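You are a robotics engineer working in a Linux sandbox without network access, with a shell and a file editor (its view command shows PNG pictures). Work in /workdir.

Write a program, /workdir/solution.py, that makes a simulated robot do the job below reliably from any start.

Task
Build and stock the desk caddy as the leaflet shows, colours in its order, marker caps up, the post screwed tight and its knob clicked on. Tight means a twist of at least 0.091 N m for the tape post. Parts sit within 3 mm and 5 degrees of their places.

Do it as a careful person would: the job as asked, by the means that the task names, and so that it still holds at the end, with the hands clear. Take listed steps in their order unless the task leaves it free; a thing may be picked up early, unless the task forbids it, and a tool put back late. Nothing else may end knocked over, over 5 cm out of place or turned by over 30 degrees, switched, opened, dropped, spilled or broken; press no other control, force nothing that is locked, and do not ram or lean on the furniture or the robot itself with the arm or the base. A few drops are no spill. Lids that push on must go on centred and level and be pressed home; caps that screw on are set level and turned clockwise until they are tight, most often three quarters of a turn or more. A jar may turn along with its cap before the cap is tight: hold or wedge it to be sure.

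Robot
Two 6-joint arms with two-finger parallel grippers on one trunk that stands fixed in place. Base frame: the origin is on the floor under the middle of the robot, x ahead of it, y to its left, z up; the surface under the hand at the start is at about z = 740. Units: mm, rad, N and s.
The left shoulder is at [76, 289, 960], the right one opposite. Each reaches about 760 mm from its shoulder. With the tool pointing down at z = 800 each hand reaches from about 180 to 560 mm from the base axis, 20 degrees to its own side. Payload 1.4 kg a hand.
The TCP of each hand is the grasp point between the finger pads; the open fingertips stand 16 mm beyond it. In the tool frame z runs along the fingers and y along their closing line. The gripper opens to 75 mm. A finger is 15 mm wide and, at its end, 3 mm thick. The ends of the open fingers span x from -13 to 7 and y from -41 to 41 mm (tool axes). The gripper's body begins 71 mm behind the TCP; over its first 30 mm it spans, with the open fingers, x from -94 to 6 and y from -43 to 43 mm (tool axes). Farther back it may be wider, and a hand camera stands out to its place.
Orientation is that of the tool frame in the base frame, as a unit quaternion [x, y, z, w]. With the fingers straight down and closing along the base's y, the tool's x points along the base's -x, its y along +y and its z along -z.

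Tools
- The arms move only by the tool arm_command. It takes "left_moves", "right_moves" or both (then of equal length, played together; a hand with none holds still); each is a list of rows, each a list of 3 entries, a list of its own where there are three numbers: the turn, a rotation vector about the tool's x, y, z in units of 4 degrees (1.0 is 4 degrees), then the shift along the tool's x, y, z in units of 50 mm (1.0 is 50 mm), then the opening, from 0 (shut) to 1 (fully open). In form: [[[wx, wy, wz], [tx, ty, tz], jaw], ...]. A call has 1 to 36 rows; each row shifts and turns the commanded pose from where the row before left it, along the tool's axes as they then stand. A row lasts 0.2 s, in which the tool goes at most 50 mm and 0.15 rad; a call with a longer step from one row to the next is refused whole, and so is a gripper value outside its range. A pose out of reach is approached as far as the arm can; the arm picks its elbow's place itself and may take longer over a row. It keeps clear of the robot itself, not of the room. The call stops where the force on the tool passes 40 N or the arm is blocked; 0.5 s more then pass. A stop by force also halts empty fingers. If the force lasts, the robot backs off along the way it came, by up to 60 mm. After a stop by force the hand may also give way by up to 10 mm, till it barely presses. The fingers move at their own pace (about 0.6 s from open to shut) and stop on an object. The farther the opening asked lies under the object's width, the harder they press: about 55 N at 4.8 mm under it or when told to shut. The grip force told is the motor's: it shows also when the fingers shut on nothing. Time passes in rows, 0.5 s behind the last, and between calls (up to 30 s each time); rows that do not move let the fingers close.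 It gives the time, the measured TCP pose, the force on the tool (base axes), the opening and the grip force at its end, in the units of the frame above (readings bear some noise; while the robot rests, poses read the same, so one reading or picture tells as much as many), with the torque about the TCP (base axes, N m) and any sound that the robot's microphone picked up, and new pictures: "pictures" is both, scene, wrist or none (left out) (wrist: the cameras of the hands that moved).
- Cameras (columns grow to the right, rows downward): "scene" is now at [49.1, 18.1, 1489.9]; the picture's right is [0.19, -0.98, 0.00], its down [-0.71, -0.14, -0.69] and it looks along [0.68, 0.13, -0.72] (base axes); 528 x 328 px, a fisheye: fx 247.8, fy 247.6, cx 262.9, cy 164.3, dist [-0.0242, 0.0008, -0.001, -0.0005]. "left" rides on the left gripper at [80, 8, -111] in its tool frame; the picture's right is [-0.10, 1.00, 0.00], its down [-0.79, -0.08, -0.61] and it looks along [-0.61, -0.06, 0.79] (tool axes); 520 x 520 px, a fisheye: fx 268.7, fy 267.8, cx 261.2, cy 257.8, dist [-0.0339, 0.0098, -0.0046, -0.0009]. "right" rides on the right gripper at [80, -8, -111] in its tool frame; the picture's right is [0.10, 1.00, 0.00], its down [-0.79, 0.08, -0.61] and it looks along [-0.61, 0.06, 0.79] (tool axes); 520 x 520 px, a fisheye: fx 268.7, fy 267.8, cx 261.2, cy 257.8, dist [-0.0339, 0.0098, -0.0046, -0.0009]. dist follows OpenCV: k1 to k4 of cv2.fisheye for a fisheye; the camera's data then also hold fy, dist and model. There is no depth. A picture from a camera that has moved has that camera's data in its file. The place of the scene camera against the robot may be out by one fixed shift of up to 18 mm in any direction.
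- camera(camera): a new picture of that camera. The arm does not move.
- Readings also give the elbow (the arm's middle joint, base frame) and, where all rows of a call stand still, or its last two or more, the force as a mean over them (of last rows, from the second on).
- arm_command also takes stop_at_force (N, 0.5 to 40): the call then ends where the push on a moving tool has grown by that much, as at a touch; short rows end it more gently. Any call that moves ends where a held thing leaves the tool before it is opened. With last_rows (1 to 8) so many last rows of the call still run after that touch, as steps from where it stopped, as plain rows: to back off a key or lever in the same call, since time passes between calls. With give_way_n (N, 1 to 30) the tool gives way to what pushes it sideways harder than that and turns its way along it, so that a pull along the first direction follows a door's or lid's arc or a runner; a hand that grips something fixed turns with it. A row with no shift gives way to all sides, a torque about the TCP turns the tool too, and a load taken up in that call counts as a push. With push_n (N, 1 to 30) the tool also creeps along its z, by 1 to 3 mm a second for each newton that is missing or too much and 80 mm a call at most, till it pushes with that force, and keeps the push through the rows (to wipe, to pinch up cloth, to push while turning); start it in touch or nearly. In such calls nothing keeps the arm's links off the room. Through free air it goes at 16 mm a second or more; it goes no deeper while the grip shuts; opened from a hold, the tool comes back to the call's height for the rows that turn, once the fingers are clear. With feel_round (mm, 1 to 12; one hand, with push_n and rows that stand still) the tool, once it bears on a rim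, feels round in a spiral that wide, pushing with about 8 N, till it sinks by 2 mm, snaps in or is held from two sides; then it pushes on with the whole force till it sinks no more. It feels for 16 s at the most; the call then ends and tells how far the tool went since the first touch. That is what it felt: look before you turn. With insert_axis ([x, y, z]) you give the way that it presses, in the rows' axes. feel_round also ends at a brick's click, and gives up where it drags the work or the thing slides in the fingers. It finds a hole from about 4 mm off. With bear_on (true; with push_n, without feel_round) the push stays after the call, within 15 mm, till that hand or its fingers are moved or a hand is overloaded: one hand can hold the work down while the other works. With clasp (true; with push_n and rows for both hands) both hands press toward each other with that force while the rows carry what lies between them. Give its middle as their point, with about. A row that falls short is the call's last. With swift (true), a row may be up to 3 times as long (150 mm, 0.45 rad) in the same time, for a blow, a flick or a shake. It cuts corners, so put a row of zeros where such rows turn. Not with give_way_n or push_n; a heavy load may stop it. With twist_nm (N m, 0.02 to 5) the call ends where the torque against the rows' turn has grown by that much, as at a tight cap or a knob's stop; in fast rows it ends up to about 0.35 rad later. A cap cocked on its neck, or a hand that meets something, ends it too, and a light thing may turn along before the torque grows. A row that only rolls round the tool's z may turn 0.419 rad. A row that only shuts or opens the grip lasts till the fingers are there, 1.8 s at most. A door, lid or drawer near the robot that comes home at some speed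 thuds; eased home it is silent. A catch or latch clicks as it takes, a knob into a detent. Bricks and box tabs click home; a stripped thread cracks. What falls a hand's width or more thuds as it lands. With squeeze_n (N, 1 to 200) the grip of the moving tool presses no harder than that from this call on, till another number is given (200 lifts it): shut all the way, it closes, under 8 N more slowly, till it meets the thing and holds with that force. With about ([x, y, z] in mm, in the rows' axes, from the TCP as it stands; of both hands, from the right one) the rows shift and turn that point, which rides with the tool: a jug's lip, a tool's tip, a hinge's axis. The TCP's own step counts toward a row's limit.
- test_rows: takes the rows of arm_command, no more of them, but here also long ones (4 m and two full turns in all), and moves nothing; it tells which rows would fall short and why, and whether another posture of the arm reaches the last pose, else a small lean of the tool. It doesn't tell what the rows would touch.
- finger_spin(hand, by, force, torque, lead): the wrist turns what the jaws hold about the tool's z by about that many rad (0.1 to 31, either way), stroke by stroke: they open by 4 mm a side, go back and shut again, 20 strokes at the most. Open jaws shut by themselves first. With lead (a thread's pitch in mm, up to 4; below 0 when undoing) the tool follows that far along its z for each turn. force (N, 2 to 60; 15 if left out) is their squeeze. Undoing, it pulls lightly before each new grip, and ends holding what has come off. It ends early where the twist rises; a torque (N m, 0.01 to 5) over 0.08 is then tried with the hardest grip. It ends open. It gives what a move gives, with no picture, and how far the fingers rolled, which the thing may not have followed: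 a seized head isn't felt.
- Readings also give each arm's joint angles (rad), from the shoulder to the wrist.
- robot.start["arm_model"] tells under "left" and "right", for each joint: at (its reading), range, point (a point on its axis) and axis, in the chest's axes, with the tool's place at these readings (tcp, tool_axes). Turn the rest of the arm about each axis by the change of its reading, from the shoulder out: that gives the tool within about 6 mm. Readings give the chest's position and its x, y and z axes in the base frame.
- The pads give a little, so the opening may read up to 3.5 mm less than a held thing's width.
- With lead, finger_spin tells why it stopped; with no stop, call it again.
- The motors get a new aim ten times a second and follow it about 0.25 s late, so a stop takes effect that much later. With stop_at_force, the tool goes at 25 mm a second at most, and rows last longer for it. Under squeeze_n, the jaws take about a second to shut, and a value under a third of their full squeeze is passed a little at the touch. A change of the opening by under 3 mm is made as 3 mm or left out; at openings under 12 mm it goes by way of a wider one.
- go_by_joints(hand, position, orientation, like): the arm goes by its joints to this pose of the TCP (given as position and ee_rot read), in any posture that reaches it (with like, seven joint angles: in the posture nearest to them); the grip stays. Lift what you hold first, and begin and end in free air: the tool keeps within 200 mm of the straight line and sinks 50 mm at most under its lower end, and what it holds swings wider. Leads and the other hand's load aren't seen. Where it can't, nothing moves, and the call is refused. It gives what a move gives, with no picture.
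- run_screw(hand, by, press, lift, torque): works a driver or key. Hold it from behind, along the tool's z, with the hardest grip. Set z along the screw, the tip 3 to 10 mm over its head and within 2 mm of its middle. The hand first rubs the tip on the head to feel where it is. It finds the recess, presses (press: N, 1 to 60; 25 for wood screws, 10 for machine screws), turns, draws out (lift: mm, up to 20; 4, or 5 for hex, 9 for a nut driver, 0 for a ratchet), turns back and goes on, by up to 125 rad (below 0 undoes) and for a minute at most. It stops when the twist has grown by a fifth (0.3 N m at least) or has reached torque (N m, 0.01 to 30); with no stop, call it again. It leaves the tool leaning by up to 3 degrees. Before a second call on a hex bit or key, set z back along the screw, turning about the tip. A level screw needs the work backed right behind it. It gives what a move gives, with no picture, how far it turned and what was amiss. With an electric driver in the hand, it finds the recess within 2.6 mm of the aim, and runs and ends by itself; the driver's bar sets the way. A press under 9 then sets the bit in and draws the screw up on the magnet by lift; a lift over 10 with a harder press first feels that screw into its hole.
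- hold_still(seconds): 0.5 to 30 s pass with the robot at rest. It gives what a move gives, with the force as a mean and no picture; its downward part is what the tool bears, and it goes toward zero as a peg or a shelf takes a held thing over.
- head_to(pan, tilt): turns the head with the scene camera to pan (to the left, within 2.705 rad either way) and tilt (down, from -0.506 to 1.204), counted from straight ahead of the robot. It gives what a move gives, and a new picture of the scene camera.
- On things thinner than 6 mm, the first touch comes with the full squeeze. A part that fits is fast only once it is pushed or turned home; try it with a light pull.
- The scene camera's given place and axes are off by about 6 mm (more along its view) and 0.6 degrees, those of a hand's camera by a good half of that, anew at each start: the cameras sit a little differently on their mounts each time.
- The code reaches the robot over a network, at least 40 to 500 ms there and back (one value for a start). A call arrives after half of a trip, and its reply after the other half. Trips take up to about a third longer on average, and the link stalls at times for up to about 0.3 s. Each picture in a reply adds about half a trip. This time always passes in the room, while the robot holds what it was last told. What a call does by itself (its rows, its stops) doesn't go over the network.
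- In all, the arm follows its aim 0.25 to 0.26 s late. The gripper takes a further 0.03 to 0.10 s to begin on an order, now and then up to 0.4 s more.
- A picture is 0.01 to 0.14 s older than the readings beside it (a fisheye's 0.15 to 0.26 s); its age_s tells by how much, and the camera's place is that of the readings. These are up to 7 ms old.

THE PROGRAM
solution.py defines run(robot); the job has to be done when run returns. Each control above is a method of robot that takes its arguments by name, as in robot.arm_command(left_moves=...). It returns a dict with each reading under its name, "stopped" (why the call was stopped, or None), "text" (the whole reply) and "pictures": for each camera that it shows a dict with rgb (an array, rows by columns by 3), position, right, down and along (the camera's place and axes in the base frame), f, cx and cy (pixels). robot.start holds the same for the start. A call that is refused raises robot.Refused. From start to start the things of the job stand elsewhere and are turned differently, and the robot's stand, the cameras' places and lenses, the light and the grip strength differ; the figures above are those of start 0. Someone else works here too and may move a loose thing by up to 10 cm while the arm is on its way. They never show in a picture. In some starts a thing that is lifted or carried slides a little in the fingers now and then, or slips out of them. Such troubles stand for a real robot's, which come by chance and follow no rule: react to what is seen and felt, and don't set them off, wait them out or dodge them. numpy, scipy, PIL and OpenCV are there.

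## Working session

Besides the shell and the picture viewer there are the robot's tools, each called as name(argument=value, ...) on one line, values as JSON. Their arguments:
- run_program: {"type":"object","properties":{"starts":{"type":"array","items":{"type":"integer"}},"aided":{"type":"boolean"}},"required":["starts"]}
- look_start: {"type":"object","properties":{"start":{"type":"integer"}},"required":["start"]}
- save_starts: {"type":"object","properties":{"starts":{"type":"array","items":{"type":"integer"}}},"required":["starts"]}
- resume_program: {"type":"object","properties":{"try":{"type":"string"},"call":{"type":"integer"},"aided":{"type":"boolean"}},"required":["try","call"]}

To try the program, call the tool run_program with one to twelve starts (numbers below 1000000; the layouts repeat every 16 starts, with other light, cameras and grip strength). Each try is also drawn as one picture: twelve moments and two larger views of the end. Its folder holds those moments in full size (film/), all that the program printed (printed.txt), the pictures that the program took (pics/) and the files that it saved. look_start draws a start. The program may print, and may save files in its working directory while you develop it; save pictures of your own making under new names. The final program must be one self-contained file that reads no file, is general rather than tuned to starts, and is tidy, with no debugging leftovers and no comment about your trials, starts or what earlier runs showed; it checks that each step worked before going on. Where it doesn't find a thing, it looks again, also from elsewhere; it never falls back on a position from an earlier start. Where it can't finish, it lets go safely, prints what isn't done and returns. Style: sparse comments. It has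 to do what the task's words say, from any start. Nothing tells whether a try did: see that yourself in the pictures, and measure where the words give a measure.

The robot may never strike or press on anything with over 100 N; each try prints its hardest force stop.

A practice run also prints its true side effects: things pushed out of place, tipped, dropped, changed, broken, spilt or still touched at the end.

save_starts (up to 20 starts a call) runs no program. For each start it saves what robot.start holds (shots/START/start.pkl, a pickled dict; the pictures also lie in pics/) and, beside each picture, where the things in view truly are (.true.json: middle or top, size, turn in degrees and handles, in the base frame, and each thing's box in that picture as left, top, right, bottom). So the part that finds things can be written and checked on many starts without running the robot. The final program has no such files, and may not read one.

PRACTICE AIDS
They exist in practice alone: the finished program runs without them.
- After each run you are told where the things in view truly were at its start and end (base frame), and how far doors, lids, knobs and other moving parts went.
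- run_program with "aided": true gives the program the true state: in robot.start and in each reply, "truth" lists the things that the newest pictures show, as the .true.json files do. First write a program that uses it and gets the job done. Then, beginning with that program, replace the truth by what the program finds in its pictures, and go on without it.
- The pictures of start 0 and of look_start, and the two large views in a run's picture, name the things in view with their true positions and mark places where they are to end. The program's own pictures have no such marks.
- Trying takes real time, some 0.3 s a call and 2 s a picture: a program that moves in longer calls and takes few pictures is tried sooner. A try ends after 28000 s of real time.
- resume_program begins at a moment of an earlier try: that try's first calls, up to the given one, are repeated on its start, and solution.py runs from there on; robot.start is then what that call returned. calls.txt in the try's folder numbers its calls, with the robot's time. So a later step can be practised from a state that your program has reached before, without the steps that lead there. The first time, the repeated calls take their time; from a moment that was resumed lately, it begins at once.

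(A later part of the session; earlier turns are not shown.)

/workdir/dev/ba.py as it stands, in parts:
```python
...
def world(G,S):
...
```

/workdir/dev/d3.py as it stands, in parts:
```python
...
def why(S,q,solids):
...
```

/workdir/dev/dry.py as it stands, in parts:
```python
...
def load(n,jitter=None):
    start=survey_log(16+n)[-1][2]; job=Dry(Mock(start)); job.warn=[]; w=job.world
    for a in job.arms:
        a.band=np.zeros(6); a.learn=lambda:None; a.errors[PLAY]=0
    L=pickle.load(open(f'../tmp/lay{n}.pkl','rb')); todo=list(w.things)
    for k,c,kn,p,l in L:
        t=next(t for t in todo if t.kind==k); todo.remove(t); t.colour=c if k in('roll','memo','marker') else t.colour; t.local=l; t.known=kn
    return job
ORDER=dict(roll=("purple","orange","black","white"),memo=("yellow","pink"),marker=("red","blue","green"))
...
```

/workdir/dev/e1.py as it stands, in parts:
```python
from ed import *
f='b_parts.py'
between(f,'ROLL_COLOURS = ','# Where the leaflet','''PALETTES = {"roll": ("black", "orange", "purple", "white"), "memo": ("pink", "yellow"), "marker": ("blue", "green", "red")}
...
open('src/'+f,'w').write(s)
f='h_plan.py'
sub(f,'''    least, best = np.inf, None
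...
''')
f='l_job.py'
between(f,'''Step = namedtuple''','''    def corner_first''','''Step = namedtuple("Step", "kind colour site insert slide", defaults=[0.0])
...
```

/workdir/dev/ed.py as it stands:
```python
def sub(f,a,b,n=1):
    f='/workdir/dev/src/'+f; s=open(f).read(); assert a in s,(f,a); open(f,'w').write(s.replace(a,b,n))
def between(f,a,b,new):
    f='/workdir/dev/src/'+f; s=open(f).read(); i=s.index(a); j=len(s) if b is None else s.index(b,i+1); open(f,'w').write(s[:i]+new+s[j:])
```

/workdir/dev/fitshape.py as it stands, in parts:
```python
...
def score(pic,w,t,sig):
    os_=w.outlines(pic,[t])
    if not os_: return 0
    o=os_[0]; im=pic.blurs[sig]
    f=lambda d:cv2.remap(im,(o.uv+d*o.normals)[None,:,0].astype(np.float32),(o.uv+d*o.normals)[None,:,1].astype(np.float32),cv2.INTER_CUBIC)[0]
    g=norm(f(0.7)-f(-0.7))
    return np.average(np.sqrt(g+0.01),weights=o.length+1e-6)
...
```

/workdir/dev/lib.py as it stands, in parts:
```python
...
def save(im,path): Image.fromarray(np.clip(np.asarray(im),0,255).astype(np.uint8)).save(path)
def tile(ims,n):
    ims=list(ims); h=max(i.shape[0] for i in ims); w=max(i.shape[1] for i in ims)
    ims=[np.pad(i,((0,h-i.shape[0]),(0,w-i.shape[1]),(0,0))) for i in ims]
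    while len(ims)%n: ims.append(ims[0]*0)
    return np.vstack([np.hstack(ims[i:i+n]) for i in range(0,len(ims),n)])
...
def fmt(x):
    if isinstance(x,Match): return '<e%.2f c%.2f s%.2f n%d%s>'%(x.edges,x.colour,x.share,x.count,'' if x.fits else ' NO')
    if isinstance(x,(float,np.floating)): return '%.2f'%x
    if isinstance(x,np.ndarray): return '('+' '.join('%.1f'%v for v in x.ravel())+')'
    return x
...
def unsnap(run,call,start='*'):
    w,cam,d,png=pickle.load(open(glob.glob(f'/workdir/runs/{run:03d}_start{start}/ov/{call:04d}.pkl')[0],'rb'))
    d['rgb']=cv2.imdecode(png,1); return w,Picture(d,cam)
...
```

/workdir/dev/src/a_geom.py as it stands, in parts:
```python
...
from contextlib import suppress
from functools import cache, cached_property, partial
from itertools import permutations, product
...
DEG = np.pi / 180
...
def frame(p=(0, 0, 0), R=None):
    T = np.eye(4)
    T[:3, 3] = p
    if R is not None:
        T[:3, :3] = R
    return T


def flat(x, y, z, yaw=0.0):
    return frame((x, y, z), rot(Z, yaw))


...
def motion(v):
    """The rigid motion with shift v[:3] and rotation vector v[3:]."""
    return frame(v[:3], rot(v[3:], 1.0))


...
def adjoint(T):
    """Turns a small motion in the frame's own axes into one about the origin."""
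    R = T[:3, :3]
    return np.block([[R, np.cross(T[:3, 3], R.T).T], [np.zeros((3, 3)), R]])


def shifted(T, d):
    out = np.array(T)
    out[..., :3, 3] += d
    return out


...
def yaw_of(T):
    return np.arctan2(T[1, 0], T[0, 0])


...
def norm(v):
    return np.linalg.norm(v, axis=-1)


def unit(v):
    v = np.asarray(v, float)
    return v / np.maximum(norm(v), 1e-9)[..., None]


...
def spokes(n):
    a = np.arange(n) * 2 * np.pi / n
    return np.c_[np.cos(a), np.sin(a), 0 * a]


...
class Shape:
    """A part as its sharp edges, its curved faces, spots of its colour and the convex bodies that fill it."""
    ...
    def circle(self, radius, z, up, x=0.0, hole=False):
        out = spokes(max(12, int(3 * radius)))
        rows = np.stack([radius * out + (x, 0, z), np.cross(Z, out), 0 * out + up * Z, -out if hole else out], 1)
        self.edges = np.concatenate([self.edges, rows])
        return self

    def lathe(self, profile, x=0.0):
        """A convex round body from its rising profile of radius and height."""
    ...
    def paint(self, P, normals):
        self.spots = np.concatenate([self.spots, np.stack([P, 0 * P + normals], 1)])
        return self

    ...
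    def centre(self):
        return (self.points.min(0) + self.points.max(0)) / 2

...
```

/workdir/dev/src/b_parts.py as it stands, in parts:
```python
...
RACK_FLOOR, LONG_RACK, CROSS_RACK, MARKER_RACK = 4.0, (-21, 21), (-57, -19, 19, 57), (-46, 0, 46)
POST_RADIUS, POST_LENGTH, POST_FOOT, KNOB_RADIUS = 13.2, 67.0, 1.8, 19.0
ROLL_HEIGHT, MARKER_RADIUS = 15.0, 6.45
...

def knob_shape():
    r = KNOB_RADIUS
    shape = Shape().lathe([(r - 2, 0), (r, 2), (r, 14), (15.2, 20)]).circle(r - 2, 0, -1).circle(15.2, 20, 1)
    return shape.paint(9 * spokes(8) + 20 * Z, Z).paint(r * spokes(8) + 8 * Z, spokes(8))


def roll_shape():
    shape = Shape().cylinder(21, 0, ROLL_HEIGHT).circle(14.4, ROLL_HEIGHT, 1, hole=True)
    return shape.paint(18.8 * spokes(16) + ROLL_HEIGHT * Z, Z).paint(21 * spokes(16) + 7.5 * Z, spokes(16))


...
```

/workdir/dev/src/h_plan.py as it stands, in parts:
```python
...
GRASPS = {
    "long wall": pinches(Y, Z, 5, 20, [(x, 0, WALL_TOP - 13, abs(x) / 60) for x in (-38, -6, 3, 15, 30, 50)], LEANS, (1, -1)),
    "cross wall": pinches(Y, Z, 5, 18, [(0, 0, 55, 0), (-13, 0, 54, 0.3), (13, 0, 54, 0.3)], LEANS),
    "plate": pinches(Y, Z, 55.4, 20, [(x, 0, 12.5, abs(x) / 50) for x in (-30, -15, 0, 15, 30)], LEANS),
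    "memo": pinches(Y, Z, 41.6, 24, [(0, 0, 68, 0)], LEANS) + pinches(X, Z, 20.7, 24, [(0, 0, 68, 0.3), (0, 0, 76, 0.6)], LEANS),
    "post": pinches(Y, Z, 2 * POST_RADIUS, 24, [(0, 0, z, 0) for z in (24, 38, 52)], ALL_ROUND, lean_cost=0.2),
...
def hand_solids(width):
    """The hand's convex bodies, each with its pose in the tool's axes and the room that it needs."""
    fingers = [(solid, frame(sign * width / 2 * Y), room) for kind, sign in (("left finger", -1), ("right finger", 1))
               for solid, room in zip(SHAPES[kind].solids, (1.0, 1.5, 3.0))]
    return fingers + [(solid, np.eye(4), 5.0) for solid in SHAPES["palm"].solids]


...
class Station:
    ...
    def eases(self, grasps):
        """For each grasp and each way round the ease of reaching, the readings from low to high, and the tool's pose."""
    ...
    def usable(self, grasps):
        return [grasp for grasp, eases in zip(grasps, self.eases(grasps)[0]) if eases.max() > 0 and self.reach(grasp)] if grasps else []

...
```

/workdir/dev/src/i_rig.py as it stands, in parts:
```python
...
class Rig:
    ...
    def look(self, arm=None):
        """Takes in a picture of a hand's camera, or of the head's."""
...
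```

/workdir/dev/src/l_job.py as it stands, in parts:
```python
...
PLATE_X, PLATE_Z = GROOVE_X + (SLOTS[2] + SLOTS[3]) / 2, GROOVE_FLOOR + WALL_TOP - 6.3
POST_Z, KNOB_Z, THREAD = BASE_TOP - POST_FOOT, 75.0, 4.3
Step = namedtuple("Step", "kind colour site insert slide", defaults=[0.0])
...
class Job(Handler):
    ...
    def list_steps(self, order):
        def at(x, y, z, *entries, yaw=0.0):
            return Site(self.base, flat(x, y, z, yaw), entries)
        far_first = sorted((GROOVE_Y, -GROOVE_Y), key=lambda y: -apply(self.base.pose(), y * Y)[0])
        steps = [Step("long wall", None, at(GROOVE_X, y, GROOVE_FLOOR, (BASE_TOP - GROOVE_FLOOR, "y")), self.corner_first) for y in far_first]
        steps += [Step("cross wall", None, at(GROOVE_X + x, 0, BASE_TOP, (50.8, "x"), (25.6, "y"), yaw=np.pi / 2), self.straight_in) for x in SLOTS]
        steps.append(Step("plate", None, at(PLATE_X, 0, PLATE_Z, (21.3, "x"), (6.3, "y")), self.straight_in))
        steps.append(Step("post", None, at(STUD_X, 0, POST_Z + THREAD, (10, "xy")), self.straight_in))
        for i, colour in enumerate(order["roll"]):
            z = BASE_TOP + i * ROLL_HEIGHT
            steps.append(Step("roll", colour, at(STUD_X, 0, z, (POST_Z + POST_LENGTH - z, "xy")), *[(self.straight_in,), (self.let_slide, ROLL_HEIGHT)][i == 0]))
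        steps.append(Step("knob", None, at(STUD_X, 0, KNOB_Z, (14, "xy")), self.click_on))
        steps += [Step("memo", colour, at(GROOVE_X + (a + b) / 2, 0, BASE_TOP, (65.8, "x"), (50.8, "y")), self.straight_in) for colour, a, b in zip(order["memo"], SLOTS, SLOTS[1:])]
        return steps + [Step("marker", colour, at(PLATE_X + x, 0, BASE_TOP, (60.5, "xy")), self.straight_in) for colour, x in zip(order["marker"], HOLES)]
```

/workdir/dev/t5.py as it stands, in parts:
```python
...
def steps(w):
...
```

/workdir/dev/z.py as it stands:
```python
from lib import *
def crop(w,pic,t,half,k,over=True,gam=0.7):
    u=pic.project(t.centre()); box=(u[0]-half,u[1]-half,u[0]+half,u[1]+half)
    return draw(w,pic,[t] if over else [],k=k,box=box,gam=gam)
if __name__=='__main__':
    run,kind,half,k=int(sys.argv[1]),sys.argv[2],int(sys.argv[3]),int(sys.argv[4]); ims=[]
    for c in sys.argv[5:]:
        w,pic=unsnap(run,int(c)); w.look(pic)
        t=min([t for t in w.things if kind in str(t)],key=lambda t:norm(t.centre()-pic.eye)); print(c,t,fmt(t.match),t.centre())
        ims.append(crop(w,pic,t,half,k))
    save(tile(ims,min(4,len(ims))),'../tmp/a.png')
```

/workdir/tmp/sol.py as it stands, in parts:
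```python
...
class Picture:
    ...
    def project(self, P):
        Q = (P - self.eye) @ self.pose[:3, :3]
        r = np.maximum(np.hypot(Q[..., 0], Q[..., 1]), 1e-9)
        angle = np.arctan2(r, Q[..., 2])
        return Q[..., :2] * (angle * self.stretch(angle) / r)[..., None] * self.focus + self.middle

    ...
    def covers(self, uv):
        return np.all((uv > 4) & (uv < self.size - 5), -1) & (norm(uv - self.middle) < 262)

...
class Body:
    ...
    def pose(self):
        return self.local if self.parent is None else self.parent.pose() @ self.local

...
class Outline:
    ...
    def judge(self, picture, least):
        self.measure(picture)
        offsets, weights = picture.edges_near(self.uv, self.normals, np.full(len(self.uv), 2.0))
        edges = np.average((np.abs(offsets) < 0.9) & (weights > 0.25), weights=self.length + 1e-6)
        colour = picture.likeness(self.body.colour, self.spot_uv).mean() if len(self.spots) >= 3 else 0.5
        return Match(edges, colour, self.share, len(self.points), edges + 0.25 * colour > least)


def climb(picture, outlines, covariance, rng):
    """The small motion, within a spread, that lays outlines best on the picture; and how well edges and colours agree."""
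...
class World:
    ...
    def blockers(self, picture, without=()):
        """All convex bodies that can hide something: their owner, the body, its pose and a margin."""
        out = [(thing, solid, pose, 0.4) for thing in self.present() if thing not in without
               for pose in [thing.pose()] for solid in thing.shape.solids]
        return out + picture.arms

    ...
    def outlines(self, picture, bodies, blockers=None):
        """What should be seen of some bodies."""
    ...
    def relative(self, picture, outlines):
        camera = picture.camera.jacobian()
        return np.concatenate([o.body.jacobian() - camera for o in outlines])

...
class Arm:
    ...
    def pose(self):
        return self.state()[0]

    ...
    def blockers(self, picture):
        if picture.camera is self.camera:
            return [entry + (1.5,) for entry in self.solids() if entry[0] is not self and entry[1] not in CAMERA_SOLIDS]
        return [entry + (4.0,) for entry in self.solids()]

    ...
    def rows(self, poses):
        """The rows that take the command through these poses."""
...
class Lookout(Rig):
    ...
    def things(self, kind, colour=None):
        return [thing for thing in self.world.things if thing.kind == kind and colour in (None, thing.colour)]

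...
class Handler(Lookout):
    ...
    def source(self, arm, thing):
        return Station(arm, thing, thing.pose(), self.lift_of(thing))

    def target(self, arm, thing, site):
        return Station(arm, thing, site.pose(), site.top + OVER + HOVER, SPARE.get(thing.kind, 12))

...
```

```bash
cd /workdir/dev; grep -h "sight knob" ../runs/036_start{13,108,112}/log.txt | head -6; cat > z2.py <<'EOF'
from z import *
def getv(spec):
    run,start,c=spec.split(':'); return unsnap(int(run),int(c),start)
if __name__=='__main__':
    kind,half,k=sys.argv[1],int(sys.argv[2]),int(sys.argv[3]); ims=[]
    for spec in sys.argv[4:]:
        over=not spec.endswith('n'); w,pic=getv(spec.rstrip('n')); w.look(pic)
        t=min([t for t in w.things if kind in str(t)],key=lambda t:norm(t.centre()-pic.eye)); print(spec,t,fmt(t.match),t.centre())
        ims.append(crop(w,pic,t,half,k,over))
    save(tile(ims,min(3,len(ims))),'../tmp/a.png')
EOF
c=$(grep -h "sight knob" ../runs/036_start13/log.txt | sed -n 2p | cut -d']' -f1 | tr -d '['); d=$(grep -h "sight knob" ../runs/036_start108/log.txt | sed -n 2p | cut -d']' -f1 | tr -d '['); python z2.py knob 50 4 36:11:636n 36:13:${c}n 36:108:${d}n 36:11:634 36:13:$c 36:108:$d; ls ../shots/0/pics; head -c 600 ../shots/0/pics/*scene*true.json
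```

```text
[615]   sight knob <e0.77 c0.95 s0.84 n113>
[617]   sight knob <e0.75 c0.94 s0.83 n106>
[637]   sight knob <e0.89 c0.94 s0.84 n112>
[634]   sight knob <e0.48 c0.93 s0.88 n112>
[636]   sight knob <e0.48 c0.94 s0.88 n112>
[660]   sight knob <e0.87 c0.94 s0.88 n112>
36:11:636n knob <e0.28 c0.52 s0.98 n94 NO> [ 658.25 -453.21  749.65]
36:13:617n knob <e0.75 c0.94 s0.83 n106> [ 315.17 -381.9   748.71]
36:108:636n knob <e0.48 c0.94 s0.88 n112> [ 526.65 -283.74  748.7 ]
36:11:634 knob <e0.43 c0.41 s0.96 n97> [ 658.26 -453.22  749.7 ]
36:13:617 knob <e0.75 c0.94 s0.83 n106> [ 315.17 -381.9   748.71]
36:108:636 knob <e0.48 c0.94 s0.88 n112> [ 526.65 -283.74  748.7 ]
000_left.json
000_left.png
000_left.true.json
000_right.json
000_right.png
000_right.true.json
000_scene.json
000_scene.png
000_scene.true.json
{"time_s": 0.0, "things": [{"name": "caddy base", "centre": [405.0, -30.0, 753.0], "size": [282.0, 96.0, 26.0], "yaw": -88.0, "tilt": 0, "foot_top_z": [740.0, 766.0], "box": [250, 222, 341, 264]}, {"name": "long caddy wall", "centre": [249.0, -31.0, 772.0], "size": [187.0, 5.0, 57.0], "yaw": -103.0, "tilt": 0, "foot_top_z": [744.0, 801.0], "box": [260, 269, 325, 301]}, {"name": "long caddy wall", "centre": [290.0, -40.0, 772.0], "size": [187.0, 5.0, 57.0], "yaw": -103.0, "tilt": 0, "foot_top_z": [744.0, 801.0], "box": [265, 257, 330, 289]}, {"name": "caddy cross wall", "centre": [461.0, 276.0,
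```

View /workdir/tmp/a.png

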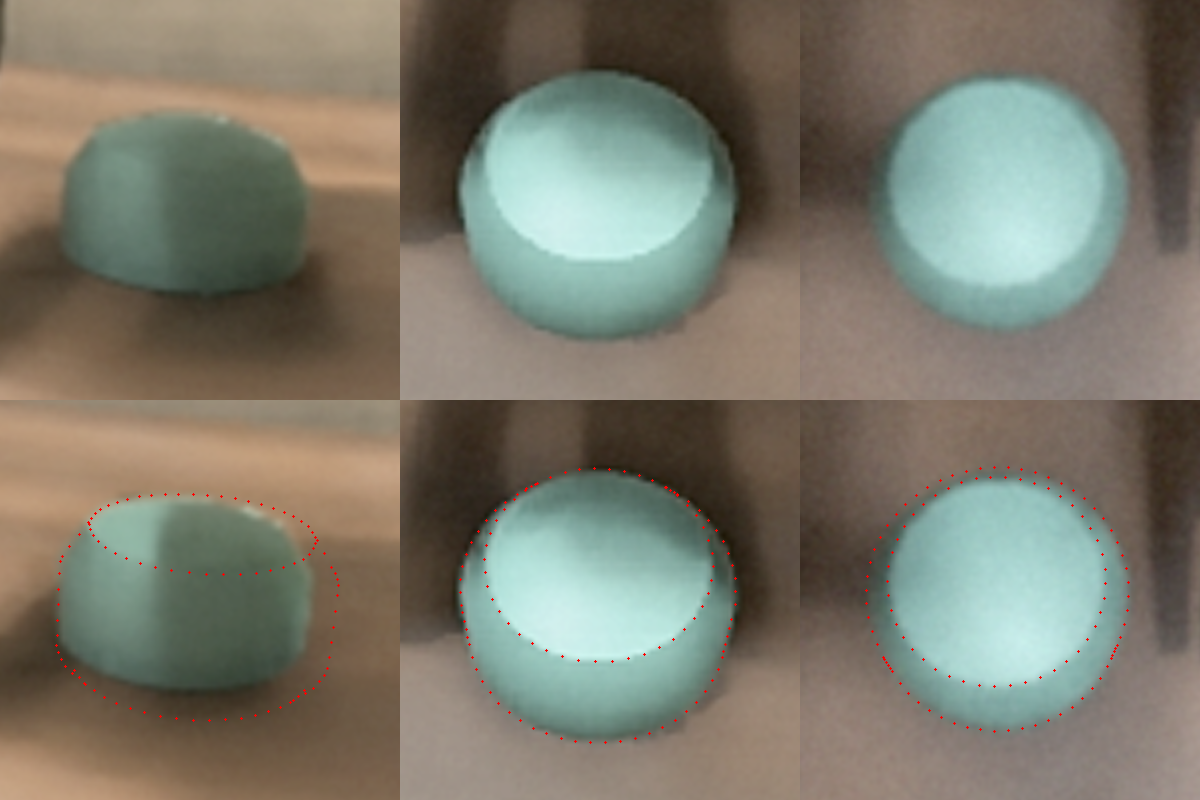

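```bash
cd /workdir/dev; cat > k5.py <<'EOF'
from z2 import *
import json
for f in glob.glob('/workdir/shots/11/pics/*true.json'):
    for t in json.load(open(f))['things']:
        if 'knob' in t['name']: print(t)
for spec in ('36:11:616','36:11:634','36:11:636'):
    w,pic=getv(spec); t=[t for t in w.things if t.kind=='knob'][0]; print(spec,'prior',t.centre(),np.sqrt(np.diag(w.covariance[t.at,t.at]))[:3],'eye',pic.eye)
    pic.arms=[e for a in w.arms for e in a.blockers(pic)]
    t.known=False; w.look(pic); t.known=True
    o=w.outlines(pic,[t]); S=w.relative(pic,o); A=np.linalg.inv(adjoint(frame(t.centre()))); print(' rel spread',np.sqrt(np.diag(A@S@w.covariance@S.T@A.T))[:3])
    L=t.local.copy(); ray=unit(t.centre()-pic.eye); rng=np.random.default_rng(0)
    for d in (-12,-8,-4,0,4,8,12,16):
        t.local=shifted(L,d*ray); o=w.outlines(pic,[t]); 
        root=adjoint(frame(t.centre()))[:,:3]@pic.pose[:3,:2]*3; mv,e,c=climb(pic,o,root@root.T,rng)
        t.local=motion(mv)@t.local; o=w.outlines(pic,[t]); print('  ',d,t.centre(),'%.2f %.2f'%(e,c),fmt(o[0].judge(pic,0.48)))
EOF
python k5.py
```

```text
36:11:616 prior [ 668.02 -447.79  750.32] [4.79 4.65 0.52] eye [ 524.94 -448.16  809.63]
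 rel spread [4.06 4.12 0.91]
   -12 [ 656.24 -446.25  749.62] 0.17 0.51 <e0.24 c0.52 s0.96 n98 NO>
   -8 [ 660.04 -448.23  748.27] 0.21 0.58 <e0.24 c0.53 s0.97 n98 NO>
   -4 [ 663.66 -447.96  746.21] 0.26 0.60 <e0.29 c0.51 s0.97 n98 NO>
   0 [ 667.52 -448.09  745.99] 0.33 0.51 <e0.30 c0.46 s0.97 n98 NO>
   4 [ 671.29 -448.06  745.1 ] 0.37 0.54 <e0.44 c0.52 s0.97 n98>
   8 [ 675.01 -448.1   743.75] 0.38 0.49 <e0.46 c0.49 s0.97 n98>
   12 [ 678.62 -447.08  741.87] 0.38 0.49 <e0.51 c0.44 s0.97 n97>
   16 [ 682.27 -446.54  740.21] 0.39 0.47 <e0.59 c0.47 s0.97 n97>
36:11:634 prior [ 667.23 -445.62  750.  ] [8.94 8.94 0.52] eye [ 521.66 -454.94  811.13]
 rel spread [9.32 9.26 0.6 ]
   -12 [ 655.62 -448.55  749.17] 0.17 0.58 <e0.23 c0.58 s0.96 n98 NO>
   -8 [ 659.32 -449.35  747.31] 0.17 0.61 <e0.22 c0.57 s0.96 n98 NO>
   -4 [ 663.3  -451.16  747.22] 0.17 0.71 <e0.30 c0.70 s0.97 n98 NO>
   0 [ 667.11 -451.83  746.28] 0.26 0.65 <e0.22 c0.65 s0.97 n98 NO>
   4 [ 670.83 -451.85  744.88] 0.32 0.64 <e0.63 c0.61 s0.97 n98>
   8 [ 674.43 -450.72  743.09] 0.33 0.72 <e0.46 c0.72 s0.97 n97>
   12 [ 678.13 -450.34  741.77] 0.38 0.72 <e0.56 c0.72 s0.97 n97>
   16 [ 681.82 -450.17  740.25] 0.40 0.70 <e0.74 c0.70 s0.97 n97>
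36:11:636 prior [ 658.26 -453.22  749.7 ] [2.78 2.48 0.52] eye [ 516.09 -460.74  795.7 ]
 rel spread [1.25 1.08 0.54]
   -12 [ 646.66 -455.85  750.45] 0.15 0.54 <e0.17 c0.41 s0.98 n95 NO>
   -8 [ 650.89 -453.86  754.03] 0.13 0.58 <e0.23 c0.57 s0.98 n94 NO>
   -4 [ 654.31 -453.76  749.51] 0.12 0.61 <e0.22 c0.61 s0.98 n94 NO>
   0 [ 658.2  -454.14  748.56] 0.17 0.54 <e0.20 c0.54 s0.98 n94 NO>
   4 [ 661.99 -452.97  747.85] 0.20 0.58 <e0.28 c0.58 s0.98 n94 NO>
   8 [ 665.76 -452.29  746.69] 0.21 0.66 <e0.26 c0.66 s0.98 n94 NO>
   12 [ 669.51 -450.95  745.74] 0.25 0.61 <e0.36 c0.61 s0.98 n94>
   16 [ 673.27 -450.65  744.24] 0.33 0.59 <e0.58 c0.53 s0.98 n94>
```

```bash
cd /workdir/dev; grep -ohE '"name": "[^"]*"' ../shots/*/pics/*true.json | sort | uniq -c; ls ../runs/036_start11/ov/*.pkl | tail -48 | xargs -n1 basename | tr '\n' ' '; cat > k6.py <<'EOF'
from z2 import *
ims=[]
for f in sorted(glob.glob('/workdir/runs/036_start11/ov/06[1-3]*.pkl')):
    c=int(f[-8:-4]); w,pic=unsnap(36,c,11); t=[t for t in w.things if t.kind=='knob'][0]; t.known=True; t.local=flat(668,-452,740)
    if pic.covers(pic.project(t.centre())) and c>616:
        t.known=False; w.look(pic); t.known=True; t.local=flat(668,-452,740)
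        print(c,pic.eye,norm(pic.eye-t.centre())); ims.append(crop(w,pic,t,40,4))
save(tile(ims,3),'../tmp/a.png')
EOF
python k6.py
```

```text
     48 "name": "black tape roll"
     48 "name": "blue felt marker"
     48 "name": "caddy base"
    192 "name": "caddy cross wall"
     48 "name": "green felt marker"
     96 "name": "long caddy wall"
     48 "name": "marker plate"
     48 "name": "orange tape roll"
     48 "name": "pink memo block"
     48 "name": "purple tape roll"
     48 "name": "red felt marker"
     48 "name": "yellow memo block"
0631.pkl 0634.pkl 0636.pkl 0639.pkl 0642.pkl 0645.pkl 0648.pkl 0651.pkl 0654.pkl 0656.pkl 0659.pkl 0662.pkl 0665.pkl 0668.pkl 0671.pkl 0674.pkl 0676.pkl 0679.pkl 0682.pkl 0685.pkl 0688.pkl 0691.pkl 0694.pkl 0697.pkl 0700.pkl 0703.pkl 0706.pkl 0709.pkl 0712.pkl 0714.pkl 0717.pkl 0720.pkl 0723.pkl 0726.pkl 0729.pkl 0732.pkl 0735.pkl 0738.pkl 0741.pkl 0744.pkl 0747.pkl 0750.pkl 0753.pkl 0756.pkl 0759.pkl 0762.pkl 0765.pkl 0768.pkl 619 [  42.39    3.62 1458.77] 1049.4379760624458
622 [ 398.29 -351.25  942.16] 346.1490754496189
625 [ 397.67 -542.91  942.46] 344.0718378061134
628 [ 523.61 -203.17  942.09] 345.92313371935774
631 [  42.36    3.49 1458.75] 1049.3888892690468
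634 [ 521.25 -457.2   810.89] 158.95984431888246
636 [ 515.42 -462.23  795.37] 159.50933793348108
639 [  42.67    3.17 1458.8 ] 1049.1032344200944
```

View /workdir/tmp/a.png

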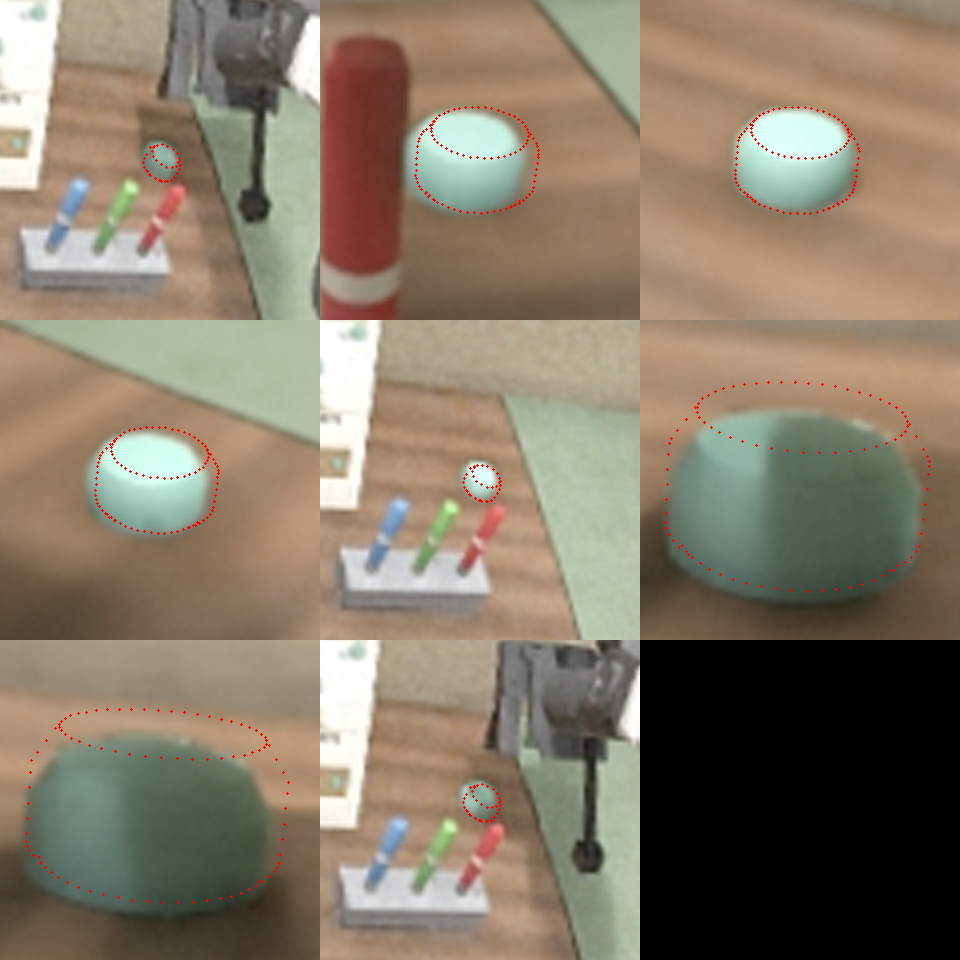

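```bash
cd /workdir/runs; for k in knob post "white roll"; do echo $k; grep -h -A8 "plan $k" 03[456]*/log.txt | grep " width .* grip" | awk '{printf "%s/%s ",$3,$5}'; echo; done; grep -h -A12 "plan knob" 03[56]*/log.txt | grep -E "held <|plan knob" | cut -c1-120 | head -24; grep -h -B3 -A3 "released" 036_start13/log.txt | grep -B4 -A1 "sight knob" | cut -c1-120
```

```text
knob
36.70/58.90 36.70/51.90 36.40/52.30 36.40/52.40 36.70/53.80 36.60/54.60 36.90/56.10 36.40/57.20 36.70/54.80 36.40/52.10 
post
25.50/59.30 25.50/59.10 25.70/51.40 25.80/51.60 25.80/51.40 26.00/52.40 25.50/51.60 25.50/54.00 26.00/54.90 25.60/55.60 25.80/56.60 26.00/57.10 25.50/57.00 26.00/55.00 25.50/55.40 25.80/58.90 25.60/59.10 26.00/51.70 26.00/52.00 26.00/57.50 25.60/56.80 
white roll
41.10/11.60 41.40/14.00 41.10/14.40 41.30/10.70 41.10/12.00 41.10/10.50 41.20/11.40 41.00/9.80 41.20/9.10 41.10/15.50 41.10/9.50 
[658] plan knob left 1.61 lean 20.00 (-2.4 0.0 20.1) None
[668]   held <e0.89 c0.12 s0.76 n84> width 36.40 (-0.1 -0.0 1.1 0.1 1.3 -0.0)
[595] plan knob right 1.96 lean 0.00 (0.0 0.0 18.5) None
[605]   held <e0.98 c0.94 s0.65 n82> width 36.40 (0.6 0.1 2.2 0.1 0.7 0.0)
[522] plan knob right 1.90 lean 10.00 (1.2 0.0 18.4) None
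[531]   held <e0.81 c0.94 s0.66 n86> width 36.70 (-2.0 0.0 1.7 0.1 -0.6 0.0)
[613] plan knob right 1.49 lean 30.00 (-3.5 0.0 19.6) None
[623]   held <e0.79 c0.17 s0.80 n82> width 36.60 (0.7 0.1 1.1 -0.0 1.5 0.0)
[631] plan knob right 1.79 lean 20.00 (2.4 0.0 18.1) None
[641]   held <e0.86 c0.93 s0.70 n90> width 36.90 (-2.0 0.0 1.8 -0.1 -0.4 -0.0)
[613] plan knob right 1.48 lean 45.00 (-4.9 0.0 16.4) None
[631] plan knob right 1.27 lean 45.00 (-4.9 0.0 18.4) None
[651] plan knob right 1.27 lean 45.00 (-4.9 0.0 18.4) None
[671] plan knob right 1.27 lean 45.00 (-4.9 0.0 18.4) None
[691] plan knob right 1.27 lean 45.00 (-4.9 0.0 18.4) None
[709] plan knob right 1.27 lean 45.00 (-4.9 0.0 18.4) None
[729] plan knob right 1.27 lean 45.00 (-4.9 0.0 18.4) None
[747] plan knob right 1.27 lean 45.00 (-4.9 0.0 18.4) None
[765] plan knob right 1.27 lean 45.00 (-4.9 0.0 18.4) None
[598] plan knob right 1.96 lean 0.00 (0.0 0.0 18.5) None
[607]   held <e0.96 c0.95 s0.62 n77> width 36.40 (-1.5 0.1 0.4 -0.0 -0.2 -0.0)
[591] plan knob right 1.96 lean 0.00 (0.0 0.0 18.5) None
[600]   held <e0.87 c0.44 s0.62 n76> width 36.70 (-0.8 0.0 0.6 0.0 0.3 -0.0)
[612] plan knob right 1.96 lean 0.00 (0.0 0.0 18.5) None
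[611]   sight white roll <e0.85 c0.00 s0.84 n119>
[611]   released (-0.1 0.1 1.6 0.0 -0.0 -0.0)
[611] === checkpoint 12
[612] plan knob right 1.96 lean 0.00 (0.0 0.0 18.5) None
[615]   sight knob <e0.77 c0.95 s0.84 n113>
--
[633] ODD {'heard': 'snap'}
[633]   press 18 (1.7 -0.6 -1.5 -0.1 -0.4 -0.1) force (-0.8 0.3 13.7)
[637]   sight knob <e0.89 c0.94 s0.84 n112>
[637]   released (0.3 -0.3 0.1 0.2 0.8 -0.0)
```

```bash
cd /workdir/dev; cat > k7.py <<'EOF'
from z2 import *
from fitshape import score
def make(h,rt,zs,zm,rm,ch):
    r=18.7
    zm=np.clip(zm,zs+0.5,h-0.5)
    shape = Shape().lathe([(r-ch, 0), (r, 2), (r, zs), (rm,zm), (rt, h)]).circle(r-ch, 0, -1).circle(rt, h, 1)
    return shape.paint(9 * spokes(8) + h * Z, Z).paint(r * spokes(8) + 8 * Z, spokes(8))
V=[]
for spec in '36:11:616 36:11:634 36:11:636 36:11:625 36:11:628 36:13:617 36:108:636 36:13:637 36:108:660'.split():
    w,pic=getv(spec); t=[t for t in w.things if t.kind=='knob'][0]
    if ':11:' in spec: t.known=False; w.look(pic); t.known=True; P=flat(668,-450,740)
    else: w.look(pic); P=t.pose()
    pic.blurs={s:cv2.GaussianBlur(np.log(pic.rgb.astype(np.float32)+15),(0,0),s) for s in (3,1.5,0.7)}
    ray=unit(P[:3,3]-pic.eye); u=unit(np.cross(ray,Z)); V.append((w,pic,t,P,np.array([u,np.cross(u,ray),ray])))
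p0=np.array([19,14.5,12,16,17.3,1.5]); n=len(p0)
def place(i,d): w,pic,t,P,A=V[i]; t.parent=None; t.local=shifted(P,d@A)
def c1(i,d,sig): place(i,d); return -score(V[i][1],V[i][0],V[i][2],sig)+0.0005*d[2]**2+0.0003*(d[:2]**2).sum()
D=np.zeros((len(V),3)); D[:3,1]=-3; p=p0.copy(); rng=np.random.default_rng(0); SHAPES['knob']=make(*p)
for sig,st in ((1.5,1.0),(1.5,0.6),(0.7,0.4),(0.7,0.3),(0.7,0.2)):
    for i in range(len(V)):
        b=c1(i,D[i],sig)
        for it in range(60):
            d=D[i]+rng.normal(size=3)*st*(1,1,3)*rng.random(); c=c1(i,d,sig)
            if c<b: b,D[i]=c,d
    tot=lambda p,D:(SHAPES.__setitem__('knob',make(*p)),sum(c1(i,D[i],sig) for i in range(len(V))))[1]
    b=tot(p,D)
    for it in range(90):
        q=p+rng.normal(size=n)*st*(rng.random(n)<0.4); c=tot(q,D)
        if c<b: b,p=c,q
    tot(p,D); print(sig,b,p)
print(D.T)
save(tile([crop(w,pic,t,42,4) for w,pic,t,_,_ in V],3),'../tmp/a.png')
EOF
timeout 550 python k7.py
```

```text
1.5 -4.234243861186349 [18.13 15.   12.   16.29 16.98  3.46]
1.5 -4.285806064280938 [18.13 15.21 11.33 16.29 16.72  4.06]
0.7 -5.12547891259868 [18.55 14.93 12.68 16.38 16.02  3.8 ]
0.7 -5.149676790825815 [18.55 14.93 12.68 16.38 16.02  3.98]
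0.7 -5.1520753248129525 [18.55 14.93 12.68 16.38 16.02  3.95]
[[-2.34  1.83  0.7   0.75 -1.98 -0.02  0.07 -0.11  0.12]
 [-2.28 -2.67 -2.99  0.14 -0.14  0.46  0.15  0.62  0.51]
 [ 1.46  1.33  3.72 -0.12 -0.76 -3.44 -0.28 -6.47 -4.65]]
```

View /workdir/tmp/a.png

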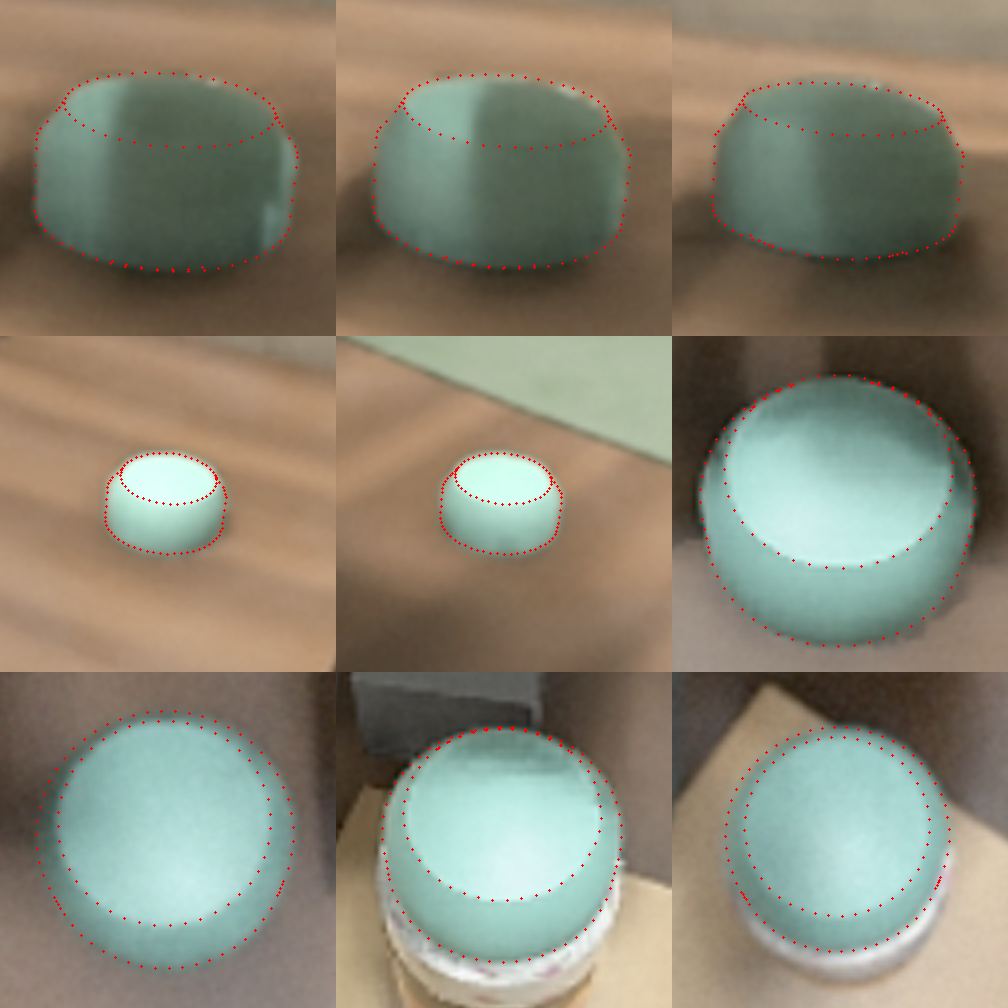

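```bash
cd /workdir/dev; cat > _e.py <<'EOF'
from ed import *
between('b_parts.py','def knob_shape','def roll_shape','''def knob_shape():
    r, h = KNOB_RADIUS, 18.4
    shape = Shape().lathe([(15, 0), (r, 2.5), (r, 12.2), (15, h)]).circle(15, 0, -1).circle(15, h, 1)
    return shape.paint(9 * spokes(8) + h * Z, Z).paint(r * spokes(8) + 8 * Z, spokes(8))


''')
sub('b_parts.py','13.2, 67.0, 1.8, 19.0','13.2, 67.0, 1.8, 18.6')
sub('l_job.py','POST_FOOT, 75.0, 4.3','POST_FOOT, 77.0, 4.3')
sub('l_job.py','KNOB_Z, (14, "xy")','KNOB_Z, (12, "xy")')
sub('h_plan.py','[(x, 0, 12.5, abs(x) / 50)','[(x, 0, 16, abs(x) / 50)')
sub('a_geom.py','cache, cached_property, partial','cache, cached_property')
EOF
python _e.py; cat > d5.py <<'EOF'
from d3 import *
def loadck(run,start,call):
    f=sorted(glob.glob(f'/workdir/runs/{run:03d}_start{start}/ck_*.pkl')); f=[x for x in f if int(x[-8:-4])<=call][-1]
    _,i,job=pickle.load(open(f,'rb')); job.steps=job.list_steps(ORDER) if 0 else job.steps
    st=job.steps[i]; t=next(t for t in job.things(st.kind,st.colour) if t not in job.placed.values()); return job,st,t
if __name__=='__main__':
  for arg in sys.argv[1:]:
    job,st,t=loadck(*map(int,arg.split(':'))); print(arg,t,t.pose()[:3,3],'%.0f'%(yaw_of(t.pose())/DEG),'site',st.site.pose()[:3,3])
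    for o in job.world.things:
        if o.parent is None and o is not t and norm(o.centre()-t.centre())<o.shape.radius+160: print('   near',o,o.pose()[:3,3],'%.0f'%(yaw_of(o.pose())/DEG))
    for a in job.arms:
      for which in 'st':
        S=job.source(a,t) if which=='s' else job.target(a,t,st.site); rows=[]; G=GRASPS[t.kind]
        print('  ',a.name,which,'usable',len(S.usable(G)),'berth',a.berth)
        if len(S.usable(G)): continue
        for g,e,qs,tools in zip(G,*S.eases(G)):
            for i in np.flatnonzero((e>-0.9)&(tools[:,2,2]<-0.5)):
                w=why(S,qs[i,0],hand_solids(g.opening if which=='s' else min(75,g.width+12))); rows.append((min(w[0][0] if w else 0,30*e[i]),g.tool[:3,3],'lean %.0f'%np.degrees(np.arccos(-tools[i][2,2])),'ease %.2f'%e[i],['%s:%.1f'%x[::-1] for x in w[:4]]))
        for r in sorted(rows,key=lambda r:-r[0])[:4]: print('      ',*r[1:])
EOF
python d5.py 36:4:633 36:7:213 36:114:667
```

```text
36:4:633 purple roll [ 731.72 -214.83  739.66] -1 site [499.99 -83.9  753.17]
   near leaflet [585.45  48.79 741.86] 1
   near white roll [ 614.07 -270.73  739.52] -1
   near marker rack [ 513.69 -216.14  740.81] 83
   left s usable 0 berth 2.0
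   left t usable 3 berth 2.0
   right s usable 0 berth 2.0
       [-5.36  0.   18.  ] lean 50 ease 0.49 ['s8T:-3.4']
       [-4.95  0.   18.45] lean 45 ease -0.08 ['s8/roll:-4.6']
       [-4.95  0.   18.45] lean 45 ease -0.10 ['ball11:-4.8']
       [-4.95  0.   16.45] lean 45 ease -0.10 ['ball11:-5.3', 's3T:-0.6', 's0T:-0.6']
   right t usable 12 berth 2.0
36:7:213 plate [657.79 326.74 739.56] 90 site [552.89 -71.48 797.29]
   near leaflet [636.35 -48.59 741.86] 1
   near cross rack [553.3  211.12 740.51] -3
   left s usable 0 berth 2.0
   left t usable 5 berth 2.0
   right s usable 0 berth 2.0
   right t usable 33 berth 2.0
36:114:667 black roll [809.64  80.83 740.  ] -0 site [ 423.61 -242.37  782.06]
   near leaflet [ 522.   -102.37  741.45] 0
   left s usable 0 berth 2.0
   left t usable 4 berth 2.0
   right s usable 0 berth 2.0
   right t usable 18 berth 2.0
```

```bash
cd /workdir/dev; grep -hE "find roll" ../runs/03[456]*/log.txt | cut -c1-80 | tr '\n' ' '; echo; grep -E "find |miss|check" ../runs/036_start114/log.txt | grep -v checkpoint | head -30; ls ../runs/036_start114/ov/*.pkl | head -12 | xargs -n1 basename | tr '\n' ' '; cat > k8.py <<'EOF'
from z2 import *
ims=[]
for f in sorted(glob.glob('/workdir/runs/036_start114/ov/00[0-3]*.pkl'))[:9]:
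    c=int(f[-8:-4]); w,pic=unsnap(36,c,114); w.look(pic); t=[t for t in w.things if t.kind=='roll'][0]; t.known=True
    for P in ((809,81),(300,-515)):
        t.local=flat(*P,740)
        if pic.covers(pic.project(t.centre())):
            print(c,P,pic.project(t.centre())); ims.append(crop(w,pic,t,36,3))
save(tile(ims,5),'../tmp/a.png')
EOF
python k8.py
```

```text
[33] find roll (58.8 52.3 51.8 27.7) [33] find roll (51.4 50.3 48.8 25.1) [33] find roll (57.1 55.8 53.5 12.5 10.2 9.5 7.9 6.5 5.8 5.8 4.8 3.6 3.0 2.5 0.5 [57] find roll (56.7 55.6 53.8 21.4) [33] find roll (55.0 54.3 47.1 26.2) [33] find roll (53.8 52.9 50.3 31.5) [33] find roll (54.4 41.5 38.8 38.0) [33] find roll (59.1 55.5 50.3 31.4) [33] find roll (57.0 50.6 45.9 25.6) [33] find roll (57.0 52.7 38.3 26.5) [33] find roll (58.2 56.6 48.4 26.7) [33] find roll (59.2 55.8 51.9 32.5) [33] find roll (55.2 54.0 47.1 26.3) [33] find roll (53.9 53.7 51.9 34.3) [33] find roll (54.2 53.7 30.6 30.4) [33] find roll (53.4 51.8 41.8 28.3) [33] find roll (54.1 53.3 51.6 30.5) [33] find roll (53.7 43.1 38.8 38.7) [33] find roll (57.2 52.6 47.8 26.1) 
[5] find leaflet (75.7)
[5] find base (56.6)
[5] find long rack (26.9)
[5] find cross rack (29.8)
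[5] find marker rack (26.7)
[5] find plate (51.3)
[33] find memo (52.0 44.2)
[33] find knob (58.8)
[33] find post (37.1)
[33] find roll (53.4 51.8 41.8 28.3)
0005.pkl 0008.pkl 0011.pkl 0014.pkl 0017.pkl 0022.pkl 0025.pkl 0028.pkl 0031.pkl 0034.pkl 0037.pkl 0039.pkl 5 (809, 81) [243.63  89.99]
5 (300, -515) [408.31 200.03]
8 (809, 81) [116.39 351.4 ]
11 (809, 81) [206.06 267.04]
14 (809, 81) [158.9  267.67]
17 (809, 81) [367.13 348.56]
17 (300, -515) [ 64.66 337.37]
22 (809, 81) [454.64 332.14]
22 (300, -515) [181.7  126.45]
25 (809, 81) [360.25 267.37]
28 (809, 81) [434.18 262.77]
31 (809, 81) [210.19 372.33]
```

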